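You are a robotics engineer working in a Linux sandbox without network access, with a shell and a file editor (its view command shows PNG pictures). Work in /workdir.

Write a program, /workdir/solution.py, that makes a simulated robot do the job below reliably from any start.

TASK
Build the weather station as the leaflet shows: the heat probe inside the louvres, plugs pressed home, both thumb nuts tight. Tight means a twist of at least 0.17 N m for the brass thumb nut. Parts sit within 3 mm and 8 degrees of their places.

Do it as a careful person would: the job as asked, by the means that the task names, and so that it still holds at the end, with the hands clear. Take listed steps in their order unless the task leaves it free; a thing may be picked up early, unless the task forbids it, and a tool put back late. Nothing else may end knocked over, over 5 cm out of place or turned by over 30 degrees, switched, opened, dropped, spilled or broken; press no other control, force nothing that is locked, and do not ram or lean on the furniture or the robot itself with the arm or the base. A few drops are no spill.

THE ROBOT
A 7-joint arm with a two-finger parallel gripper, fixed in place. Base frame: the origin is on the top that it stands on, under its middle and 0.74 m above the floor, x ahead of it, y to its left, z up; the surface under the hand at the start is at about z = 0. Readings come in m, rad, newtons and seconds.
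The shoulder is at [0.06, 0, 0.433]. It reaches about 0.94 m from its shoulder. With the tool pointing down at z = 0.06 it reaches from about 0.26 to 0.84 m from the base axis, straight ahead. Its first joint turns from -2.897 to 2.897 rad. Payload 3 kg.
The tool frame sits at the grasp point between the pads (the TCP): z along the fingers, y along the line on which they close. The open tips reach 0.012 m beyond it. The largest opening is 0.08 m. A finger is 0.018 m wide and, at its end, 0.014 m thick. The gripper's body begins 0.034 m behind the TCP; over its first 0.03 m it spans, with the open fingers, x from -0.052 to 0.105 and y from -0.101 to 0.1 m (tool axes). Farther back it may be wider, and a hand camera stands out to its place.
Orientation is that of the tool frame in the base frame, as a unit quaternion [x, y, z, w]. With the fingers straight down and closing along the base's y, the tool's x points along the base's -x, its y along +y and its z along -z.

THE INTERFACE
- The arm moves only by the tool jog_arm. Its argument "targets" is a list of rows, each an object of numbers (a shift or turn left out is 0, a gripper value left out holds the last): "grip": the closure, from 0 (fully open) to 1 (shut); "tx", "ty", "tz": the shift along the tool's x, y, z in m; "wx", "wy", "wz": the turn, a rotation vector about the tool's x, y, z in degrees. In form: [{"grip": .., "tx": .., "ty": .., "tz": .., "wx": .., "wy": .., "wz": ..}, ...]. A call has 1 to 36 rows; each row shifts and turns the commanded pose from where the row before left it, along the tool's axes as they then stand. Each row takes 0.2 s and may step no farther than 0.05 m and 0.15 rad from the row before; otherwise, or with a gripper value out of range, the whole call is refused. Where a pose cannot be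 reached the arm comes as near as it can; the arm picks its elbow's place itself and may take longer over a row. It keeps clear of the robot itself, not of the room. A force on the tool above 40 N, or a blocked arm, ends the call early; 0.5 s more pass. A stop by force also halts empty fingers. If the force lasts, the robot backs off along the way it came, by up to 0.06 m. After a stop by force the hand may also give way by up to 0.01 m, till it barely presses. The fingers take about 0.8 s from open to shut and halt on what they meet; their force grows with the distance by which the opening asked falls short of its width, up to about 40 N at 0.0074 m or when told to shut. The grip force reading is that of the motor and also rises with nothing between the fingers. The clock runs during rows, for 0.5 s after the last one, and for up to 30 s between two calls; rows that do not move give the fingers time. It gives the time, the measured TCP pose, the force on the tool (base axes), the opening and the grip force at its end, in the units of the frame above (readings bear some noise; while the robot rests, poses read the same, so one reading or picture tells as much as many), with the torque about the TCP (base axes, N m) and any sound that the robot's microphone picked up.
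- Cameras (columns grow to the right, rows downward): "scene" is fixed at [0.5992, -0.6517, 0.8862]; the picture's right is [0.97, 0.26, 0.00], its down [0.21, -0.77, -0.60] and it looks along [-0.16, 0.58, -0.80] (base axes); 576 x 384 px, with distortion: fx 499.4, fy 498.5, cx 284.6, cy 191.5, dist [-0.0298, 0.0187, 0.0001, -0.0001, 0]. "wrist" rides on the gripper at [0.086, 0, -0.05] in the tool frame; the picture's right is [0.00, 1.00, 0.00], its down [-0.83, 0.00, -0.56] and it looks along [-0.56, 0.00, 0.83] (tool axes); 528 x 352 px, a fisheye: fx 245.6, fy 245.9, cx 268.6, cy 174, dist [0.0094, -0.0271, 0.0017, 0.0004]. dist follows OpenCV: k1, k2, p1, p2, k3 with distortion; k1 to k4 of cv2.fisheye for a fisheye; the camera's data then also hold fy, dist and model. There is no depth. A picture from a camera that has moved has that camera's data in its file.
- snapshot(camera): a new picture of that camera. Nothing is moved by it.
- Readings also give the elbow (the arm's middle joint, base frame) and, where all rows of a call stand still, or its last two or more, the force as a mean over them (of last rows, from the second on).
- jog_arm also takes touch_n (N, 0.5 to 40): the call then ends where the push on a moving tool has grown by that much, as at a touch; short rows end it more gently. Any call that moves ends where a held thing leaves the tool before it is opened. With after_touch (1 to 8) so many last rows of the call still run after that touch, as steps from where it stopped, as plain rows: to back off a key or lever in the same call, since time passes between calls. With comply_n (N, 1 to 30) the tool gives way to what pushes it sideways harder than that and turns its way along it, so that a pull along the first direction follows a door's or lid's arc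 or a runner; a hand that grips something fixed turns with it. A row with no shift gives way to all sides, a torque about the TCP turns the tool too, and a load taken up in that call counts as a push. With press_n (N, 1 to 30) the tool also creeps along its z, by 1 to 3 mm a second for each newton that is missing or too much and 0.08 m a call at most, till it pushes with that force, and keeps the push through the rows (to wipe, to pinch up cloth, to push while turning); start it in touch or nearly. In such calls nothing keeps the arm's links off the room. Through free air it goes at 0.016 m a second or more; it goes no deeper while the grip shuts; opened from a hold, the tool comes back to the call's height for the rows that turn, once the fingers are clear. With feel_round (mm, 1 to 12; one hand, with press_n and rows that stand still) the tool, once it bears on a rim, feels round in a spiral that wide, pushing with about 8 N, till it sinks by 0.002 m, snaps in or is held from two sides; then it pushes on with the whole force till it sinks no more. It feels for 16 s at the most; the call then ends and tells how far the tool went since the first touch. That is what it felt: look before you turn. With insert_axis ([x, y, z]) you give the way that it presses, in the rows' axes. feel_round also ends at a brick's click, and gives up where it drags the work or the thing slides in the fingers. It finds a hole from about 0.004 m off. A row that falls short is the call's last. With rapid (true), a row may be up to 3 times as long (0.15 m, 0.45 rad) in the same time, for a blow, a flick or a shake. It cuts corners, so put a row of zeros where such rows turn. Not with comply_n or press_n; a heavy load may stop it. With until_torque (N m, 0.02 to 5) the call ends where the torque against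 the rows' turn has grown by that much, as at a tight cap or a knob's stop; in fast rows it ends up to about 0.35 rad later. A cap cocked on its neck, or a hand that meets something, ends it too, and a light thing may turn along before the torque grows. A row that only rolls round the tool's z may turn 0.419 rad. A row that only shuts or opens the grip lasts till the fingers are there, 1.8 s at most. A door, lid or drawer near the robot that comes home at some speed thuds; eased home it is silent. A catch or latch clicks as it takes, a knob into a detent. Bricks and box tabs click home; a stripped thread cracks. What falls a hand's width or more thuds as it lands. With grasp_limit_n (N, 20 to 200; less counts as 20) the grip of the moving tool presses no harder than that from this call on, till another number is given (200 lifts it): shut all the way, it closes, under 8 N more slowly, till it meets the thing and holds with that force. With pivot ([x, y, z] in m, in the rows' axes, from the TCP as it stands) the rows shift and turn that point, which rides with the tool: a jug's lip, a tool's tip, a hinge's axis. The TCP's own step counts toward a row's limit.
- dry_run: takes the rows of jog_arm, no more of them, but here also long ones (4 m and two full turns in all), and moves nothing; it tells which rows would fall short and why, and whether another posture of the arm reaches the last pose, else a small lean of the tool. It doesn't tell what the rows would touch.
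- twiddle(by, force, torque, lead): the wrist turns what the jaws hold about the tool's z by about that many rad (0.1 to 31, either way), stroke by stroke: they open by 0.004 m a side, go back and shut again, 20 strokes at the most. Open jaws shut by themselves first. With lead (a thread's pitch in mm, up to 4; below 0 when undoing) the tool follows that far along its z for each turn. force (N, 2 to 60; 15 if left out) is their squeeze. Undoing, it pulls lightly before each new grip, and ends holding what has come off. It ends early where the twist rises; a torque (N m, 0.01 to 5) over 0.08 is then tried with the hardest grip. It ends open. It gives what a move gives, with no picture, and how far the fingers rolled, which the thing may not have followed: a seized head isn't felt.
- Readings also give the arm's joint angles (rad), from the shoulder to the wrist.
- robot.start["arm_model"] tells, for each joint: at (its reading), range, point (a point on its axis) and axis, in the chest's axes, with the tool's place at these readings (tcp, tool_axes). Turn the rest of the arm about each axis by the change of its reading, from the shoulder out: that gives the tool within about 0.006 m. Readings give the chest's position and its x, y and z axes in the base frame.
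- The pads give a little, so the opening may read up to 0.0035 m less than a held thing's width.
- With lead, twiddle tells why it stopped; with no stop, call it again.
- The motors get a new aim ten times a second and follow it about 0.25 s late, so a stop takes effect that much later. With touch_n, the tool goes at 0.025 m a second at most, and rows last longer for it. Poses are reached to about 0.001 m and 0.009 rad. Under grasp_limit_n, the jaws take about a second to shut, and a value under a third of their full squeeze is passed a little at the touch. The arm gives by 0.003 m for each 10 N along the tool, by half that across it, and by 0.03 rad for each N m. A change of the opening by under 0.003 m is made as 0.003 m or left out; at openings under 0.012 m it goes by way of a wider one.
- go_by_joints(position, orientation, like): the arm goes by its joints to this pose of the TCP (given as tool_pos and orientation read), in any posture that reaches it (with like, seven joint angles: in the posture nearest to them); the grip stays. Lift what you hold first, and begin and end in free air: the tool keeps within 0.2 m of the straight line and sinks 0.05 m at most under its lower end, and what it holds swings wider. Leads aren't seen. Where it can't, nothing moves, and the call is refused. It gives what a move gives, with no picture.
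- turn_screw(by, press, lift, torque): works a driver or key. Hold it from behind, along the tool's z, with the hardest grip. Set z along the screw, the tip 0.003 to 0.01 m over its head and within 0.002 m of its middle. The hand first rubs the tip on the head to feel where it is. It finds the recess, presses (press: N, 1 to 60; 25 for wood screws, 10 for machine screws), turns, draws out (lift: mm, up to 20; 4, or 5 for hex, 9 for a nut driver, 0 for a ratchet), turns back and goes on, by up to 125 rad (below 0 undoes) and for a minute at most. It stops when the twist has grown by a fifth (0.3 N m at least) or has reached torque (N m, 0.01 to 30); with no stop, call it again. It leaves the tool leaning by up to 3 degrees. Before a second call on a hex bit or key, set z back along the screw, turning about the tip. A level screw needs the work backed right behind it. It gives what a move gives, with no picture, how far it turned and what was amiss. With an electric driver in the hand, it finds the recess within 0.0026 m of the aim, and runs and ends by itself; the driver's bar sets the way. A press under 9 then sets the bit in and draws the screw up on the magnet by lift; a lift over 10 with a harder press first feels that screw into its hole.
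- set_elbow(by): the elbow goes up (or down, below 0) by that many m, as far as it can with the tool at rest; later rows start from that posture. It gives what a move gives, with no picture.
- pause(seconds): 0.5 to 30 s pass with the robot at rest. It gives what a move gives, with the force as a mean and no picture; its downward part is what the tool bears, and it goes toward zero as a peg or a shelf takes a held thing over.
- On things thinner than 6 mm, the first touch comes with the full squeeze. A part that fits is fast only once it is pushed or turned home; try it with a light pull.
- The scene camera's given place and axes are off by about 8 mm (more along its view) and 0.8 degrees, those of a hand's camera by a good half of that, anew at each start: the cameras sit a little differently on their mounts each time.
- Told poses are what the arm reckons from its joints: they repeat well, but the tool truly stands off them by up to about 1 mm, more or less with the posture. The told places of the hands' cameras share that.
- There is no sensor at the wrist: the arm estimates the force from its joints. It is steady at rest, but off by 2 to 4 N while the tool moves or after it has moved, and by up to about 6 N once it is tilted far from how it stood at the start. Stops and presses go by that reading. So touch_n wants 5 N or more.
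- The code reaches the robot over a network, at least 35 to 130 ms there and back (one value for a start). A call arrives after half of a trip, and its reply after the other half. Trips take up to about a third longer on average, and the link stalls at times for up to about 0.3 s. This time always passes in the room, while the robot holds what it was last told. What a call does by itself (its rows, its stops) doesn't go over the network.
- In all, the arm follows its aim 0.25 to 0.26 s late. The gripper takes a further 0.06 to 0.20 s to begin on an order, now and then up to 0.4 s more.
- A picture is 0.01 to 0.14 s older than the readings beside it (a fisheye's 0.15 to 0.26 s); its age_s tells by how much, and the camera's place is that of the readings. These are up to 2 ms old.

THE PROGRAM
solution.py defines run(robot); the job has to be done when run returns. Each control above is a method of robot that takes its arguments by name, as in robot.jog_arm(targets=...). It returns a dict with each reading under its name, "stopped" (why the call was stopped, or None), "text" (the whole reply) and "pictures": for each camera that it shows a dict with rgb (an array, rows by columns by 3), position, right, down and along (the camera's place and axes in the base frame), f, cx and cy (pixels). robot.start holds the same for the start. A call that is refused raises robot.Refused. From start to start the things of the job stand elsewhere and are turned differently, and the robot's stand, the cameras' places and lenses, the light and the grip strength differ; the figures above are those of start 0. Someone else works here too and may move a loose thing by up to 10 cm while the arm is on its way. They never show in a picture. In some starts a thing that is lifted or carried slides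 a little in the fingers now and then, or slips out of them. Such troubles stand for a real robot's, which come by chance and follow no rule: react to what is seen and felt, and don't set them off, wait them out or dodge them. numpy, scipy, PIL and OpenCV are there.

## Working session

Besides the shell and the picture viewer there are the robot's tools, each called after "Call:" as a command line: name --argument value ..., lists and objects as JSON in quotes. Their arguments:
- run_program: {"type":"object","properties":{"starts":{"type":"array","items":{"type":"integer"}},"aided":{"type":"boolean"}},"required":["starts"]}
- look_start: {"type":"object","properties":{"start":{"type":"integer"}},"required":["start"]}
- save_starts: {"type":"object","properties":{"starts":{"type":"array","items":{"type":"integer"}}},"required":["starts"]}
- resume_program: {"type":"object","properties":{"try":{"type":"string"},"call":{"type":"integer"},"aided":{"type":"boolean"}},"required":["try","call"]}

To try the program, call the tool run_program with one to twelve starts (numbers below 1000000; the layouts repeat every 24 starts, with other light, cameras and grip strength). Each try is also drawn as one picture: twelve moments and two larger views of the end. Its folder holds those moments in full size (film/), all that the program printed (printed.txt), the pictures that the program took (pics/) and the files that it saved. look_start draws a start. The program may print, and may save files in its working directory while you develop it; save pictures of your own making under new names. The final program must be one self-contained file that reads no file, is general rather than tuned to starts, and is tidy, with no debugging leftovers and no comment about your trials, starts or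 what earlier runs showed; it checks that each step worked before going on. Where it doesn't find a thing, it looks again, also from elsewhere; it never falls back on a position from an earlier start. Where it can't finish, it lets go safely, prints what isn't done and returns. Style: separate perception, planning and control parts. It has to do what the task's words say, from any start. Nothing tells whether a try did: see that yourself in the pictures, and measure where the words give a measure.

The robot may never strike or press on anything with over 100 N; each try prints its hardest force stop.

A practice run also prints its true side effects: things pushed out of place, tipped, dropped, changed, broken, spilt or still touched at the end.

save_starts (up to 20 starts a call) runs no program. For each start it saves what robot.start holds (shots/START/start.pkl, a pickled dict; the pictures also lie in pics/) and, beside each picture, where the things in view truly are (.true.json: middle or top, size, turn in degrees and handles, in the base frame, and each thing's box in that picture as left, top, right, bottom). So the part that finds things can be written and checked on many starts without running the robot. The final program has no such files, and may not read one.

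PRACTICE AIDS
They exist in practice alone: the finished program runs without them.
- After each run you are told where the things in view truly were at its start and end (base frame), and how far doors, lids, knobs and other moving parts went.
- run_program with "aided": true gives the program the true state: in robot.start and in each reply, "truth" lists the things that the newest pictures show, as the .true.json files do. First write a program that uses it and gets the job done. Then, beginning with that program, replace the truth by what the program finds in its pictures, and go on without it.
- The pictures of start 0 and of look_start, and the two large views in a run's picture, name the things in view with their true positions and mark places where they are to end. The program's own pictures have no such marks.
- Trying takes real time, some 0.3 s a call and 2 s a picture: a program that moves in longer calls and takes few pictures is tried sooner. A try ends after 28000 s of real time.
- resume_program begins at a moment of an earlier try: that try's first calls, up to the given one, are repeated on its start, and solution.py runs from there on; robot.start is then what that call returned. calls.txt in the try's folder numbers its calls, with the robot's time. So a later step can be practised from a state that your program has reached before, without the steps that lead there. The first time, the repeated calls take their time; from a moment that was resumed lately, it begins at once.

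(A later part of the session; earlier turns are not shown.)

```bash
cd /workdir && sed -n 600,960p solution.py
```

```text
    "mat": (110, 120, 124, 0.13), "table": (183, 172, 153, 0.13), "slate": (95, 98, 104, 0.2),
    "white": (222, 214, 203, 0.2), "grey": (68, 68, 70, 0.35), "black": (52, 53, 54, 0.4), "steel": (125, 121, 116, 0.55),
    "brass": (135, 107, 48, 0.45), "yellow": (158, 125, 45, 0.3), "orange": (122, 78, 50, 0.3),
    "red": (95, 35, 33, 0.3), "beige": (125, 105, 68, 0.3), "green": (50, 112, 70, 0.3),
    "blue": (52, 74, 115, 0.3), "navy": (58, 65, 98, 0.4), "purple": (97, 64, 126, 0.35),
}
DARK_LEVEL = 12.0
EDGE_BIAS = 0.25
SURE, BELIEVABLE = 0.66, 0.5


def tones_of(rgb):
    """Colours as the logarithms of their brightness and of two ratios between the channels."""
    logs = np.log(np.asarray(rgb, np.float32) + DARK_LEVEL)
    return logs @ np.float32([[1 / 3, 0.707, 0.408], [1 / 3, -0.707, 0.408], [1 / 3, 0, -0.816]])


TABLE_HUE = tones_of(PAINTS["table"][:3]) * np.float32([0, 0.85, 0.85])


def paint_match(tones, paint):
    """From 0 to 1, how well these tones suit the paint.  Glints and blur wash strong colours out."""
    *rgb, spread = PAINTS[paint]
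    tone = tones_of(rgb)
    strength, (a, b) = norm(tone[1:]), unit(tone[1:])
    grain = 0.04 * spread + 1 / np.exp(tone[0])
    sigmas = np.array([spread, np.hypot(grain, min(spread, 0.3) * strength), np.hypot(grain, 0.07 * strength)])
    scaled = (tones - tone) @ np.float32(np.array([[1, 0, 0], [0, a, -b], [0, b, a]]) / sigmas)
    return np.exp(-scaled[..., 0] ** 2 / 2) / (1 + (scaled[..., 1] ** 2 + scaled[..., 2] ** 2) / 7) ** 3


def blurred(image, sigma):
    return cv2.GaussianBlur(np.asarray(image, np.float32), (0, 0), sigma)


def sample(image, pixels, method=cv2.INTER_LINEAR):
    """The image's values at a list or a table of pixels; zero outside it."""
    pixels = np.asarray(pixels, np.float32)
    if not pixels.size:
        return np.zeros(pixels.shape[:-1] + image.shape[2:], image.dtype)
    values = cv2.remap(image, pixels.reshape(len(pixels), -1, 2), None, method)
    return values.reshape(pixels.shape[:-1] + image.shape[2:])


def doubled(directions):
    """Unit vectors at twice the angle, so that opposite directions become the same."""
    x, y = directions[..., 0], directions[..., 1]
    return np.stack([x * x - y * y, 2 * x * y], -1) / (x * x + y * y + 1e-20)[..., None]


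class Camera:
    """The wrist camera's lens and where it sits on the tool."""

    def __init__(self, data, tool):
        self.size = np.array(data["rgb"].shape[1::-1])
        self.focus, self.middle = np.float32([data["f"], data["fy"]]), np.float32([data["cx"], data["cy"]])
        self.fisheye = data["model"] == "fisheye"
        self.bends = np.float32(data["dist"])[[3, 2, 1, 0] if self.fisheye else [4, 1, 0]]
        pose = shift(data["position"])
        pose[:3, :3] = Rotation.from_matrix(np.transpose([data["right"], data["down"], data["along"]])).as_matrix()
        self.told_mount = self.mount = inverse(tool) @ pose
        self.gains = np.ones(3, np.float32)

    def bent(self, angles):
        slopes = angles if self.fisheye else np.tan(np.minimum(angles, 1.2))
        return slopes * (1 + slopes ** 2 * np.polyval(self.bends, np.minimum(slopes ** 2, 2)))

    def pixels(self, points):
        across = np.sqrt(points[..., 0] ** 2 + points[..., 1] ** 2) + 1e-12
        scale = self.bent(np.arctan2(across, points[..., 2])) / across
        return points[..., :2] * scale[..., None] * self.focus + self.middle

    @cached_property
    def rays(self):
        flat = (np.stack(np.meshgrid(*map(np.arange, self.size)), -1) - self.middle) / self.focus
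        table = np.linspace(0, 1.4, 500)
        angles = np.interp(norm(flat), self.bent(table), table)[..., None]
        return np.float32(np.concatenate([unit(flat) * np.sin(angles), np.cos(angles)], -1))

    @cached_property
    def field(self):
        """1 where the lens draws a fair picture, 0 elsewhere."""
        return np.float32(cv2.erode(np.uint8(self.rays[..., 2] > np.cos(1.04)), np.ones((7, 7)), borderValue=0))


class Picture:
    """One picture, taken with the tool in this pose, and the maps of colours and edges that are drawn from it."""

    def __init__(self, camera, data, tool, gap, mat=None, held=None):
        self.camera, self.data, self.rgb, self.tool, self.gap, self.mat = camera, data, data["rgb"], tool, gap, mat
        self.load = [held.at(self.tool @ held.pose)] if held else []
        self.paint_maps = {}

    def renewed(self, mat):
        """The picture as it is read with the camera's latest data and with the mat in this place."""
        return Picture(self.camera, self.data, self.tool, self.gap, mat)

    def in_hand(self):
        """The picture in the tool's frame, where the fingers and what they hold stand still."""
        picture = self.renewed(self.mat.at(inverse(self.tool) @ self.mat.pose))
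        picture.tool, picture.usable = np.eye(4), self.camera.field
        return picture

    @property
    def pose(self):
        return self.tool @ self.camera.mount

    def pixels(self, points):
        return self.camera.pixels(apply(inverse(self.pose).astype(points.dtype), points))

    def covered(self, shape, pose):
        """A mask of the pixels that a shape in this pose fills."""
        view, rays = inverse(pose) @ self.pose, self.camera.rays[1::3, 1::3]
        hidden = shape.hides(view[:3, 3], apply(view, 2 * rays.reshape(-1, 3)))
        return cv2.resize(np.uint8(hidden).reshape(rays.shape[:2]), tuple(self.camera.size)) > 0

    @cached_property
    def usable(self):
        """1 where the picture shows the room, 0 on the robot and outside the lens's circle."""
        hand = Shape(hand_shape(round(self.gap / MM)).solids[:7])
        robot = self.covered(STAND.shape, np.eye(4)) | self.covered(hand, self.tool)
        return self.camera.field * cv2.erode(np.uint8(~robot), np.ones((7, 7)))

    @cached_property
    def sharp(self):
        return blurred(self.rgb, 0.6)

    @cached_property
    def grain(self):
        """The usual step between neighbouring pixels where there is no edge."""
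        return max(np.median(norm(self.sharp[:, 1:] - self.sharp[:, :-1])[self.usable[:, 1:] > 0]), 1.0)

    @cached_property
    def edge_map(self):
        """The doubled direction of the edge at each pixel, as long as the edge is distinct."""
        smooth = blurred(self.rgb, 0.9)
        right, down = (cv2.Sobel(smooth, -1, *order, scale=1 / 8) for order in ((1, 0), (0, 1)))
        rr, rd, dd = (np.einsum("ijk,ijk->ij", a, b) for a, b in ((right, right), (right, down), (down, down)))
        scale = np.maximum(rr + dd, 0.5 * cv2.dilate(rr + dd, np.ones((3, 3)))) + 6 + self.grain ** 2
        return np.stack([dd - rr, -2 * rd], -1) * (self.usable / scale)[..., None]

    @cached_property
    def soft_edge_map(self):
        return blurred(self.edge_map, 1.6)

    def grounds(self):
        """Masks of where the mat and the table would show if nothing lay on them."""
        pose = np.float32(inverse(self.mat.pose) @ self.pose)
        rays = self.camera.rays @ pose[:3, :3].T
        spots = pose[:2, 3] + rays[..., :2] * ((pose[2, 3] - MAT_TOP / 2) / np.maximum(-rays[..., 2:], 1e-3))
        outside = np.maximum(np.abs(spots[..., 0]) - MAT_SIZE[0] / 2, np.abs(spots[..., 1]) - MAT_SIZE[1] / 2)
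        in_front = (spots[..., 1] < 0) & (np.abs(spots[..., 0]) < MAT_SIZE[0] / 2) & (outside < 0.2)
        return {"mat": outside < 6 * MM, "table": outside > -6 * MM, "open table": (outside > 0) & in_front}

    @cached_property
    def tones(self):
        """The tones with the colour cast and the broad shadows taken out.  What is overexposed counts as white."""
        tones = tones_of(blurred(self.rgb, 1.0) * self.camera.gains)
        grounds = self.grounds()
        on_mat, on_table = (grounds[name][::4, ::4] for name in ("mat", "open table"))
        excess = tones[::4, ::4] - np.where(on_mat[..., None], *tones_of([PAINTS["mat"][:3], PAINTS["table"][:3]]))
        plain = np.exp(-(norm(excess[..., 1:]) / 0.03) ** 2) * self.usable[::4, ::4] * (0.2 + (on_mat | on_table))
        light = np.sum(plain * excess[..., 0]) / (plain.sum() + 1e-6)
        for sigma, tolerance in ((12, 0.6), (6, 0.3), (4, 0.2)):
            weight = plain * np.exp(-((excess[..., 0] - light) / tolerance) ** 2)
            light = light + blurred(weight * (excess[..., 0] - light), sigma) / (blurred(weight, sigma) + 0.02)
        darkest, brightest = tones_of([PAINTS["black"][:3], PAINTS["white"][:3]])[:, 0] + [-0.2, 0.1]
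        tones[..., 0] = np.clip(tones[..., 0] - cv2.resize(np.float32(light), tuple(self.camera.size)), darkest, brightest)
        tones[self.sharp.min(-1) > 235] = tones_of(PAINTS["white"][:3])
        return tones

    @cached_property
    def ground_match(self):
        grounds = self.grounds()
        return np.maximum(*(paint_match(self.tones, name) * grounds[name] for name in ("mat", "table")))

    def drop_tones(self):
        """Frees the memory of the maps that the paint maps are made from."""
        for name in ("tones", "ground_match"):
            vars(self).pop(name, None)

    def paint_map(self, paint):
        """From 1 where a pixel surely shows this paint to -1 where it surely does not.  Black takes on the table's hue."""
        if paint not in self.paint_maps:
            match = paint_match(self.tones, paint)
            if paint == "black":
                match = np.maximum(match, paint_match(self.tones - TABLE_HUE, paint))
            self.paint_maps[paint] = np.int8((210 * match / (match + 2 * self.ground_match + 0.05) - 100) * self.usable)
        return self.paint_maps[paint] * np.float32(0.01)


def balance_colours(picture):
    """Sets the camera's gains so that mat and table show in their known colours."""
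    grounds, smooth = picture.grounds(), blurred(picture.rgb, 1.5)
    fair = (picture.usable > 0) & (smooth.max(-1) < 245)
    ratios = np.vstack([np.log(PAINTS[paint][:3] / (smooth[grounds[name] & fair] + 1))
                        for paint, name in (("mat", "mat"), ("table", "open table"))])
    casts = ratios - ratios.mean(1, keepdims=True)
    cast = np.median(casts, 0)
    for _ in range(5):
        cast = np.average(casts, 0, np.exp(-(norm(casts - cast) / 0.025) ** 2))
    picture.camera.gains = np.float32(np.exp(cast + np.median(ratios.mean(1))))


def find_mat(pictures):
    """The mat, as the oblong on the table that is bluer than what lies around it, or None."""
    cell, count = 8 * MM, 280
    ticks = (np.arange(count) - count / 2) * cell
    table = np.stack(np.meshgrid(ticks, ticks, [MAT_TOP]), -1)[:, :, 0]
    blueness = np.zeros((count, count), np.float32)
    for picture in pictures:
        logs = np.log(blurred(picture.rgb, 1.5) + 2)
        blue = logs[..., 2] - logs[..., 0]
        blue -= np.percentile(blue[picture.usable > 0], 40)
        blueness += sample(np.float32(np.clip((blue - 0.12) / 0.1, -1, 1) * picture.usable), picture.pixels(table))
    blueness = np.clip(blueness, -1, 1)
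    best, mat = 0.2, None
    for heading in np.arange(0, 180, 1.5):
        spun = cv2.warpAffine(blueness, cv2.getRotationMatrix2D((count / 2, count / 2), heading, 1), (count, count))
        _, score, _, (column, row) = cv2.minMaxLoc(cv2.blur(spun, tuple(np.int32(MAT_SIZE / cell) | 1)))
        if score > best:
            facing = turn(Z * np.pi * (ticks[row] < 0))
            best, mat = score, Thing(MAT, turn(Z * heading * DEG) @ shift(ticks[column], ticks[row], 0) @ facing)
    return mat


class Sight:
    """The edges and the skin of a thing that one picture should show, with other things in the way."""

    def __init__(self, thing, picture, others=()):
        self.thing, self.picture = thing, picture
        others = list(others) + picture.load
        eye, centre = picture.pose[:3, 3], thing.centre
        self.eye = apply(inverse(thing.pose), eye)
        offsets = np.reshape([other.centre - eye for other in others], (-1, 3))
        aside = norm(np.cross(offsets, unit(centre - eye)))
        self.others = [other for other, gap in zip(others, aside) if gap < other.shape.radius + thing.shape.radius]

    def unhidden(self, columns):
        room = apply(self.thing.pose, columns[0])
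        shown = np.flatnonzero(sample(self.picture.usable, self.picture.pixels(room)) > 0.9)
        for other in self.others:
            back = inverse(other.pose)
            shown = shown[~other.shape.hides(apply(back, self.picture.pose[:3, 3]), apply(back, room[shown]))]
        return [column[shown] for column in columns]

    @cached_property
    def marks(self):
        return self.unhidden(self.thing.shape.marks_seen(self.eye))

    @cached_property
    def patches(self):
        return self.unhidden(self.thing.shape.patches_seen(self.eye, 150))

    def pixels(self, poses, points):
        seen = np.float32(inverse(self.picture.pose) @ poses)
        return self.picture.camera.pixels(np.float32(points) @ seen[:, :3, :3].transpose(0, 2, 1) + seen[:, None, :3, 3])

    @cached_property
    def length(self):
        """The length of the edges in view, in pixels."""
        points, spans, _ = self.marks
        poses = self.thing.pose[None]
        return float(norm(self.pixels(poses, points + spans) - self.pixels(poses, points)).sum())

    def edge_likeness(self, poses, soft=False):
        points, spans, outward = (column[::len(column) // 200 + 1] for column in self.marks)
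        pixels = self.pixels(poses, points)
        stretches = self.pixels(poses, points + spans) - pixels
        found = sample(self.picture.soft_edge_map if soft else self.picture.edge_map, pixels)
        lengths = norm(stretches) * np.maximum(norm(outward), 0.4)
        return np.einsum("nmi,nmi,nm->n", found, doubled(stretches), lengths) / (lengths.sum(1) + 1)

    def paint_likeness(self, poses):
        points, paints, weights = self.patches
        pixels = self.pixels(poses, points)
        return sum((sample(self.picture.paint_map(paint), pixels[:, paints == paint]) @ weights[paints == paint]
                    for paint in np.unique(paints)), np.zeros(len(poses))) / (weights.sum() + 0.5)

    def edge_misses(self, reach):
        """For each mark: how far off the nearest edge is (px), a weight, and how the mark moves across itself.

        It moves with the six ways to nudge the pose, with a swelling outline and with bright areas that spread.
        """
        picture, pose = self.picture, self.thing.pose
        points, spans, outward = self.marks
        pixels, ahead, *probes = picture.pixels(apply(pose, [points, points + spans] + [
            points + 1e-5 * axis for axis in (X, Y, Z)]))
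        along = unit(ahead - pixels)
        across = along[:, ::-1] * [-1, 1]
        offsets = np.arange(-reach - 1, reach + 1.1, 0.5)
        line = pixels[:, None] + offsets[:, None] * across[:, None]
        profile = sum(sample(picture.sharp, line + side * along[:, None], cv2.INTER_CUBIC) for side in (-1.2, 0, 1.2))
        changes = (profile[:, 2:] - profile[:, :-2]) / 3
        steps = norm(changes)
        before, step, after = steps[:, :-2], steps[:, 1:-1], steps[:, 2:]
        appeal = ((step >= before) & (step > after) & (step > 1.5 + picture.grain)) * step / (step + 10)
        appeal = appeal * np.exp(-0.5 * (offsets[2:-2] / (0.6 * reach)) ** 2)
        best = np.arange(len(points)), appeal.argmax(1)
        before, step, after = before[best], step[best], after[best]
        misses = offsets[2:-2][best[1]] + np.clip(0.25 * (after - before) / (2 * step - before - after + 1e-6), -1, 1)
        weights = (appeal[best] > 0) * step ** 2 / (step ** 2 + 64) * np.minimum(norm(ahead - pixels) / 3, 1)
        slopes = np.stack([np.sum((probe - pixels) * across, 1) / 1e-5 for probe in probes], 1)
        return misses, weights, np.c_[slopes, np.cross(points - self.thing.shape.centre, slopes),
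                                      np.sign(np.sum(slopes * outward, 1)), np.sign(changes[:, 1:-1][best].sum(1))]

    def equations(self, reach):
        """The normal equations for the nudge that lays the marks on the picture's edges."""
        misses, weights, slopes = self.edge_misses(reach)
        weighted = slopes * (4 * weights / (1 + (misses / (0.25 * reach)) ** 2))[:, None]
        system = weighted.T @ np.c_[slopes, misses]
        system -= system[:, 6:8] @ np.linalg.solve(system[6:, 6:8] + np.eye(2) / EDGE_BIAS ** 2, system[6:])
        return system[:6, :6], system[:6, 8]


def sights_of(thing, pictures, others=()):
    sights = [Sight(thing, picture, others) for picture in pictures]
    return [sight for sight in sights if sight.length > 15]


def likeness(thing, pictures, others=()):
    """How well the pictures bear out the thing's edges and its paints: each up to 1, less if little of it shows."""
    sights, poses = sights_of(thing, pictures, others), thing.pose[None]
    total = sum((sight.length * np.r_[sight.edge_likeness(poses), sight.paint_likeness(poses)] for sight in sights),
                np.zeros(2))
    return total / np.hypot(sum(sight.length for sight in sights), 150)


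def doubt(shifts, turns):
    """Standard errors of a pose, as a matrix whose columns are independent ways to be wrong."""
    return np.diag(np.r_[np.broadcast_to(shifts, 3) * MM, np.broadcast_to(turns, 3) * DEG])


def climb(thing, pictures, spread, others=(), rounds=4, tries=200):
    """Shakes a rough pose within the spread and keeps what looks most like the pictures."""
    chance, centre = np.random.default_rng(0), thing.shape.centre
    for number in range(rounds):
        steps = chance.normal(size=(tries, spread.shape[1])) @ spread.T * 0.65 ** number
        steps[0] = 0
        poses = np.tile(np.eye(4), (tries, 1, 1))
        poses[:, :3, :3] = Rotation.from_rotvec(steps[:, 3:]).as_matrix()
        poses[:, :3, 3] = centre + steps[:, :3] - poses[:, :3, :3] @ centre
        poses = thing.pose @ poses
        scores = np.zeros(tries)
        for sight in sights_of(thing, pictures, others):
            scores += sight.length * (sight.edge_likeness(poses, soft=True) + 0.3 * sight.paint_likeness(poses))
        thing = thing.at(poses[scores.argmax()])
    return thing


def fit(thing, pictures, spread, others=(), reaches=(5, 4, 3, 2, 2), expected=None):
    """Lays the thing's edges on those in the pictures, given that it is within the spread of its expected pose."""
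    expected, centre = thing.pose if expected is None else expected, thing.shape.centre
    stiffness = np.linalg.inv(spread @ spread.T)
    for reach in reaches:
        matrix, pull = stiffness.copy(), -stiffness @ step_between(expected, thing.pose, centre)
        for sight in sights_of(thing, pictures, others):
            more_matrix, more_pull = sight.equations(reach)
            matrix, pull = matrix + more_matrix, pull + more_pull
        thing = thing.at(nudged(thing.pose, np.linalg.solve(matrix, pull), centre))
    return thing
```

```bash
cd /workdir && sed -n 960,1305p solution.py
```

```text
    return thing


def find_base(mat, pictures):
    """The base, or None.  The mat's ends are often unclear, so it is looked for all along the mat."""
    bases = [climb(Thing(BASE, mat.pose @ shift(X * along) @ BASE_ON_MAT), pictures, doubt((16, 14, 3), (0.01, 0.01, 2)),
                   rounds=3, tries=1500) for along in np.arange(-0.16, 0.17, 0.04)]
    base = max(bases, key=lambda base: likeness(base, pictures)[0])
    base = fit(climb(base, pictures, doubt(3, 0.6)), pictures, doubt(6, 1))
    return base if likeness(base, pictures)[0] > 0.35 else None


def find_pads(pictures):
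    """The open fingers' pads where pictures in the tool's frame show them."""
    return fit(climb(Thing(OPEN_PADS, np.eye(4)), pictures, doubt(5, 0.3), rounds=6, tries=400), pictures, doubt(5, 0.6))


def calibrate(camera, base, pictures):
    """Corrects the camera's mount so that all pictures agree about the open fingers and the base; gives the base.

    The base is first fitted to each picture alone.  Then the mount, the base's pose and a small
    error of the arm for each picture are chosen to explain those fits.
    """
    def record(thing, picture):
        root = np.linalg.cholesky(Sight(thing, picture).equations(2)[0] + np.eye(6)).T
        return picture.tool, inverse(picture.pose) @ thing.pose, root

    def residuals(values):
        mount_step, base_step, *tool_steps = values.reshape(-1, 6)
        mount, pose = nudged(camera.told_mount, mount_step, 0 * X), nudged(base.pose, base_step, centre)
        misses = [root @ step_between(nudged(tool, step, 0 * X) @ mount @ seen, pose, centre)
                  for (tool, seen, root), step in zip(records, tool_steps)]
        return np.concatenate(misses + [pads_root @ step_between(mount @ pads_seen, np.eye(4), OPEN_PADS.shape.centre),
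                                        values / sigmas])

    pads = find_pads([picture.in_hand() for picture in pictures])
    _, pads_seen, pads_root = record(pads, pictures[0].in_hand())
    camera.mount, records, centre = shift(pads.shape.centre - pads.centre) @ camera.mount, [], base.shape.centre
    for picture in pictures:
        if in_view(base, picture) > 0.8:
            alone = fit(climb(base, [picture], doubt(4, 0.7), rounds=5), [picture], doubt(8, 2))
            if likeness(alone, [picture])[0] > 0.35:
                records.append(record(alone, picture))
    sigmas = np.concatenate([doubt(5, 0.6).diagonal(), doubt((20, 20, 1), (0.15, 0.15, 5)).diagonal()]
                            + [doubt(0.35, 0.04).diagonal()] * len(records))
    steps = least_squares(residuals, 0 * sigmas, x_scale=sigmas, loss="soft_l1", f_scale=2).x
    camera.mount = nudged(camera.told_mount, steps[:6], 0 * X)
    return base.at(nudged(base.pose, steps[6:12], centre)) if len(records) > 3 else None


def in_view(thing, picture):
    """The share of the thing that lies in the picture's usable part."""
    return sample(picture.usable, picture.pixels(apply(thing.pose, thing.shape.cloud[::7]))).mean()


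class Ballot:
    """Pools what pictures say about each small cell of the space over a piece of the table.

    A cell keeps its paint or its edge only if the pictures agree about it, which they do on real
    surfaces.  Stencils of a part that are slid through the cells then tell where it may lie.
    """
    CELL = np.array([3, 3, 7]) * MM
    CHANNELS = [paint for paint in PAINTS if paint not in ("mat", "table")] + ["edge along", "edge aslant"]

    def __init__(self, pictures, frame, half_size, lifts=1, floor=0):
        self.pictures, self.lifts = pictures, lifts
        self.frame = frame @ shift(-half_size[0], -half_size[1], MAT_TOP)
        self.counts = np.r_[np.int32(2 * np.asarray(half_size) / self.CELL[:2]), 9 + lifts]
        indices = np.indices(self.counts).reshape(3, self.counts[0], -1).transpose(1, 2, 0)
        self.cells = np.float32(apply(self.frame, indices * self.CELL))
        on_mat = apply(np.float32(inverse(pictures[0].mat.pose)), self.cells)
        self.cells[..., 2] += on_mat[..., 2] - heights_over_ground(on_mat, 0) - MAT_TOP + floor
        self.votes = np.zeros((len(self.CHANNELS),) + self.cells.shape[:2], np.float32)
        self.votes[:-2], total = -0.1, 0.1
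        for picture in pictures:
            pixels = np.array([picture.pixels(row) for row in self.cells], np.float32)
            weight = np.minimum(0.25 / norm(self.cells - np.float32(picture.pose[:3, 3])), 1.3) ** 3
            for votes, paint in zip(self.votes, self.CHANNELS[:-2]):
                votes += weight * sample(picture.paint_map(paint), pixels)
            edges = sample(picture.soft_edge_map, pixels)
            x, y = (way.reshape(pixels.shape) for way in np.gradient(pixels.reshape(*self.counts, 2), axis=(0, 1)))
            for votes, (way, cross) in zip(self.votes[-2:], ((x, y), (x + y, x - y))):
                votes += weight * np.einsum("ijk,ijk->ij", edges, doubled(way) - doubled(cross)) / 2
            total = total + weight * sample(picture.usable, pixels)
            picture.drop_tones()
        self.votes /= total

    def strike_out(self, thing):
        """Takes back the votes that a known thing accounts for."""
        near = norm(self.cells - np.float32(thing.centre)) < thing.shape.radius + 4 * MM
        for row in np.flatnonzero(near.any(1)):
            inside = np.flatnonzero(near[row])
            inside = inside[thing.shape.distance(apply(inverse(thing.pose), self.cells[row, inside])) < 4 * MM]
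            self.votes[:-2, row, inside] = -0.6
            self.votes[-2:, row, inside] = 0

    @classmethod
    @lru_cache(maxsize=100)
    def stencils(cls, kind, group, number):
        """For each heading of a part that rests in this way: its pose, and cells, channels and weights to look at."""
        shape, lying = kind.shape, kind.rests[group][number]
        foot = apply(lying, shape.corners)[:, 2].min() + 2 * MM
        lying = shift(-apply(lying, shape.centre) * [1, 1, 0] - Z * foot) @ lying
        eye = apply(inverse(lying), [0.01, 0.02, 50])
        skin, paints, facing = shape.patches_seen(eye, 160, least=-0.1)
        marks, spans, _ = shape.marks_seen(eye)
        lengths = np.cumsum(norm(spans @ lying[:2, :3].T))
        chosen = np.searchsorted(lengths, np.linspace(0, lengths[-1], 70, endpoint=False))
        names, which, counts = np.unique(paints, return_inverse=True, return_counts=True)
        channels = np.r_[np.array([cls.CHANNELS.index(name) for name in names])[which],
                         len(cls.CHANNELS) - np.repeat([2, 1], len(chosen))]
        colourful = norm(tones_of([PAINTS[name][:3] for name in names])[:, 1:]) > 0.2
        shares = ((1 + 2 * colourful) / np.sqrt(counts))[which] * (0.4 + facing)
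        sweep = 2 * np.pi / (kind.symmetry if abs(lying[2, 2]) > 0.999 else 1)
        stencils = []
        for heading in np.linspace(0, sweep, int(sweep * shape.radius / (4 * MM)) + 1, endpoint=False):
            pose = turn(Z * heading) @ lying
            cells = np.int32(np.round(apply(pose, np.vstack([skin, marks[chosen], marks[chosen]])) / cls.CELL))
            ways = doubled(spans[chosen] @ pose[:2, :3].T).T.ravel()
            weights = np.float32(np.r_[0.6 * shares / shares.sum(), 2 * ways / len(chosen)])
            stencils.append((pose, cells, channels, weights))
        return stencils

    def offsets(self, cells, channels):
        across, along, layers = self.counts
        return ((channels * across + cells[:, 0]) * along + cells[:, 1]) * layers + np.clip(cells[:, 2], 0, 9)

    def tally(self, spots, offsets, weights):
        return np.concatenate([self.votes.take(spots[first:first + 2000, None] + offsets, mode="clip") @ weights
                               for first in range(0, len(spots), 2000)])

    def guesses(self, kind, group, count):
        """The likeliest poses of a part of this kind that rests in one of these ways, unlike each other."""
        rim = int(0.8 * kind.shape.radius / self.CELL[0])
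        spots = np.arange(self.counts.prod()).reshape(self.counts)[rim:-rim, rim:-rim, :self.lifts].ravel()
        rests = [self.stencils(kind, group, number) for number in range(len(kind.rests[group]))]

        def best_of(spots, scores, quota):
            """The order of the scores, with no more than the quota from any one patch of the table."""
            row, column, _ = np.unravel_index(spots, self.counts)
            patches = row // 16 * 1000 + column // 16
            order = np.lexsort((-scores, patches))
            order = order[np.arange(len(order)) - np.searchsorted(patches[order], patches[order]) < quota]
            return order[np.argsort(-scores[order])]

        def likeliest(spots, stencils, keep):
            _, cells, channels, weights = map(np.concatenate, zip(*stencils))
            few = np.random.default_rng(0).permutation(len(cells))[:300]
            scores = self.tally(spots, self.offsets(cells[few], channels[few]), weights[few])
            return spots[best_of(spots, scores, keep // 20)[:keep]]

        if not rests:
            return []
        spots, entries, guesses = likeliest(spots, sum(rests, []), 4000), [], []
        for stencils in rests:
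            likely = likeliest(spots, stencils, 1200)
            for pose, cells, channels, weights in stencils:
                scores = self.tally(likely, self.offsets(cells, channels), weights)
                entries += [(scores[k], likely[k], pose) for k in best_of(likely, scores, 2)[:8]]
        scores, spots, poses = map(np.array, zip(*entries))
        for k in best_of(spots, scores, 12)[:150]:
            pose = placed(self.frame, self.cells.reshape(-1, 3)[spots[k]]) @ poses[k]
            rivals = [guess for guess in guesses if norm(guess.centre - apply(pose, kind.shape.centre)) < 50 * MM]
            if len(rivals) < 3 and all(rival.off(pose) > 9 * MM + 0.1 * kind.shape.radius for rival in rivals):
                guesses.append(Thing(kind, pose))
                if len(guesses) == count:
                    break
        return guesses


def heights_over_ground(points, overhang):
    """For points in the mat's frame, with the mat taken to be so much larger."""
    x, y = np.abs(points[..., 0]), np.abs(points[..., 1])
    return points[..., 2] - MAT_TOP * (np.maximum(x - MAT_SIZE[0] / 2, y - MAT_SIZE[1] / 2) < overhang)


def height_over_ground(thing, mat):
    return heights_over_ground(apply(inverse(mat.pose) @ thing.pose, thing.shape.corners), -2 * MM).min()


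def overlap(thing, others):
    """The share of a thing's skin that would lie in or on other things."""
    points = apply(thing.pose, thing.shape.cloud)
    return sum(np.mean(other.shape.distance(apply(inverse(other.pose), points)) < 0.5 * MM) for other in others
               if norm(other.centre - thing.centre) < other.shape.radius + thing.shape.radius)


def nearest_pictures(thing, pictures, count=4):
    showing = [picture for picture in pictures if in_view(thing, picture) > 0.6]
    return sorted(showing, key=lambda picture: norm(picture.pose[:3, 3] - thing.centre))[:count]


def merit(thing, pictures, others):
    """How believable a find is: it has to show, look right, and not sink into the ground or into other things.

    Louvres and roof may take on the table's colour, and each has to match better than the other would in its place.
    """
    edges, paints = likeness(thing, pictures, others)
    faults = 2 * max(overlap(thing, others) - 0.2, 0) + 0.05 * max(-height_over_ground(thing, pictures[0].mat) / MM - 3, 0)
    if thing.kind in LOOKALIKES:
        lead = likeness(Thing(LOOKALIKES[thing.kind], thing.pose), pictures, others) - (edges, paints)
        faults, paints = faults + np.clip(lead @ (15, 4), 0, 0.7), max(paints, 0.3)
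    return min(edges, likeness(thing, pictures)[0] + 0.06) * (1 + 0.5 * paints) + 0.1 * paints - faults


def slack(thing, settled=False):
    """How far off a guess tends to be.  If the thing has settled on level ground, its tilt is known."""
    swing = min(5 * MM / thing.shape.radius / DEG, 12)
    spread = doubt((2, 2, 1), (0.2, 0.2, swing)) if settled else doubt(2, swing)
    return np.kron(np.eye(2), thing.pose[:3, :3].T) @ spread


def sharpen(thing, pictures, others, settled=False):
    """The pose that a rough guess comes to when it is fitted to the pictures."""
    spread = slack(thing, settled)
    seen = fit(climb(thing, pictures, spread, others), pictures, 2 * spread, others, (4, 3, 2, 2), thing.pose)
    return read_post(seen, pictures, others) if thing.kind is SOLAR and not settled else seen


def refine(thing, pictures, others):
    """The merit and the exact pose of a loose part that is roughly known; standing in a holder or lying flat is likeliest."""
    for holder in HOLDERS_FOR.get(thing.kind, ()):
        if thing.off(pictures[0].mat.pose @ holder) < 5 * MM:
            finds = [(0, fit(thing, pictures, doubt((1.5, 1.5, 0.4), (0.3, 0.3, 1)), others))]
            break
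    else:
        finds = [(0, sharpen(thing.at_rest(), pictures, others, settled=True))]
    finds.append((0.07, sharpen(thing, pictures, others)))
    return max(((merit(seen, pictures, others) - oddness, seen) for oddness, seen in finds), key=lambda entry: entry[0])


def read_post(panel, pictures, others):
    """The solar panel turned so that its post shows and bears on something; its face looks the same two ways round."""
    def evidence(thing):
        sights = sights_of(Thing(SOLAR_POST, thing.pose), pictures, [Thing(SOLAR_FACE, thing.pose), *others])
        post = sum(sight.length * (sight.edge_likeness(thing.pose[None])[0] - 0.15) for sight in sights)
        gap = min([height_over_ground(thing, pictures[0].mat)]
                  + [other.shape.distance(apply(inverse(other.pose) @ thing.pose, thing.shape.cloud)).min() for other in others])
        return post + 150 * min(merit(thing, pictures, others), 0.8) - 3 * max(abs(gap) / MM - 2, 0)

    flipped = panel.at(nudged(panel.pose, np.r_[0 * X, np.pi * PANEL[:3, 2]], PANEL[:3, 3] * MM))
    flipped = fit(climb(flipped, pictures, doubt(2, 10), others, rounds=6, tries=600), pictures, doubt(2, 5), others)
    return flipped if evidence(flipped) > evidence(panel) + 8 else panel


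def read_print(cell, pictures):
    """The cell pack turned so that its print lies where the pictures show it; its box looks the same four ways round."""
    strokes = np.vstack([np.linspace(a, b, 4) for stroke in CELL_PRINT for a, b in zip(stroke, stroke[1:])])
    ink, blank = np.c_[strokes, np.full(len(strokes), 22)] * MM, oblong(17, 36, 22, radius=2) * MM

    def contrast(pose):
        facing = [picture for picture in pictures if unit(picture.pose[:3, 3] - cell.centre) @ pose[:3, 2] > 0.35]
        return np.mean([sample(picture.tones, picture.pixels(apply(pose, ink)))[:, 0].mean()
                        - np.median(sample(picture.tones, picture.pixels(apply(pose, blank)))[:, 0])
                        for picture in facing] or [0.15])

    poses = [nudged(cell.pose, np.r_[0 * X, np.pi * axis], cell.shape.centre) for axis in (0 * X, X, Y, Z)]
    return cell.at(max(poses, key=contrast))


def measure_held(held, pictures, gap):
    """How well the held part shows and where it is in the tool's frame.

    It most likely sits firm.  Else it has rather slid down or up than swivelled or slid in any other way.
    """
    def rated(seen, oddness):
        score, moved = likeness(seen, last, fingers)[0], (seen.pose @ inverse(held.pose))[:3, 3] * [1, 0, 1] / MM
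        score = min(score, 1.6 * score - 0.36) if oddness > 0.02 else score
        oddness += 0.004 * abs(moved @ up) + 0.015 * max(norm(np.cross(moved, up)) - 1, 0) + (moved @ ray / 18) ** 2
        return score - oddness - 0.2 * angle_between(seen.pose, held.pose), seen

    up, ray = pictures[-1].tool[2, :3], unit(pictures[-1].camera.mount[:3, 3])
    pictures, fingers = [picture.in_hand() for picture in pictures], [Thing(fingers_at(round(gap / MM + 1)), np.eye(4))]
    last, to_part = pictures[-1:], np.kron(np.eye(2), held.pose[:3, :3].T)
    firm = to_part @ doubt((0.25, 0.7, 0.2), (0.5, 0.5, 1.2))
    sunk = climb(held, last, np.c_[firm, to_part @ np.r_[4 * MM * up, 0 * X]], fingers, rounds=3)
    finds = [rated(fit(held, pictures, firm, fingers, (6, 4, 3, 2, 2)), 0), rated(fit(sunk, last, firm, fingers, (3, 2, 2)), 0.02)]
    for swivel, slide in ((0, 2.5), (0, 6), (-25, 1.5), (25, 1.5)):
        slid = climb(held.at(turn(Y * swivel * DEG) @ held.pose), last, to_part @ doubt((slide, 0.5, slide), (1, 8, 1)),
                     fingers, rounds=6, tries=400)
        finds.append(rated(fit(slid, last, to_part @ doubt(1, (1, 4, 1.5)), fingers, (3, 2, 2)), 0.05))
    score, seen = max(finds, key=lambda entry: entry[0])
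    return score, held.at(seen.twin_near(held.pose))


def measure_host(host, pictures, others):
    """The exact pose of a thing that bears a seat, which may be some mm from where it is thought to be."""
    slid = climb(host, pictures, doubt((3, 3, 0.5), (0.01, 0.01, 1)), others, rounds=5, tries=400)
    finds = [fit(guess, pictures, doubt(1, 0.7), others) for guess in (host, slid)]
    return finds[np.argmax([likeness(seen, pictures, others)[0] for seen in finds] - np.array([0, 0.04]))]


def measure_nut(seated, pictures, others):
    """The nut that belongs in this pose, where it stands on its rod, or None if it does not show there."""
    nuts = [fit(seated.at(shift(Z * height * MM) @ seated.pose), pictures, doubt((1.2, 1.2, 2), 0.5), others, (7, 5, 3, 2))
            for height in (0, 3, 6, 9)]
    score, nut = max(((likeness(nut, pictures, others)[0], nut) for nut in nuts), key=lambda entry: entry[0])
    return nut if score > 0.3 else None


def follow_station(station, pictures, others, roam):
    """The station where the pictures show it, or None.  It stands level, and may have slid by about so many mm."""
    level = shift(*station.pose[:2, 3], (pictures[0].mat.pose @ BASE_ON_MAT)[2, 3]) @ turn(Z * heading_of(station.pose))
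    guesses = [station.at(level)]
    if roam:
        spread = doubt((roam, roam, 0.3), (0.01, 0.01, min(roam, 12)))
        guesses.append(climb(guesses[0], pictures, spread, others, rounds=8, tries=150 * roam))
    finds = [fit(guess, pictures, doubt((3, 3, 0.8), (0.12, 0.12, 1.5)), others, (7, 5, 4, 3, 2, 2)) for guess in guesses]
    score, seen = max(((likeness(seen, pictures, others)[0], seen) for seen in finds), key=lambda entry: entry[0])
    return seen if score > 0.33 else None


def find(kind, ballot, others, groups=("upright", "stable", "leaning")):
    """The best match in the ballot for a part of this kind, and its merit; plainer ways to lie are preferred."""
    rough, finds, mat = [], [(0, None)], ballot.pictures[0].mat
    for holder in HOLDERS_FOR.get(kind, ()):
        guess = Thing(kind, mat.pose @ holder)
        pictures = nearest_pictures(guess, ballot.pictures)
        if pictures:
            thing = fit(guess, pictures, doubt((1, 1, 0.3), (0.1, 0.1, 1)), others, (3, 2, 2))
            if merit(thing, pictures, others) > SURE:
                return merit(thing, pictures, others), thing
    for group in groups:
        settled = group in ("upright", "stable")
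        for guess in ballot.guesses(kind, group, 6):
            height = height_over_ground(guess, mat)
            guess.pose[2, 3] -= height * (height < 6 * MM)
            pictures = nearest_pictures(guess, ballot.pictures)
            if pictures and overlap(guess, others) < 0.4:
                guess = climb(guess, pictures, slack(guess, settled), others, rounds=2, tries=100)
                rough.append((merit(guess, pictures, others) + 0.1 * (not settled), guess, pictures, settled))
    for _, thing, pictures, settled in sorted(rough, key=lambda entry: -entry[0])[:4]:
        for level in (True, False)[not settled:]:
            thing = sharpen(thing, pictures, others, level)
            oddness = 0.07 * (not level) + 0.03 * (tilt_of(thing.pose) > 45 * DEG)
            finds.append((merit(thing, pictures, others) - oddness, thing))
    score, thing = max(finds, key=lambda entry: entry[0])
    if thing and kind is CELL:
        thing = read_print(thing, nearest_pictures(thing, ballot.pictures))
    return score, thing


# ======================================================================================
# Planning
# ======================================================================================
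```

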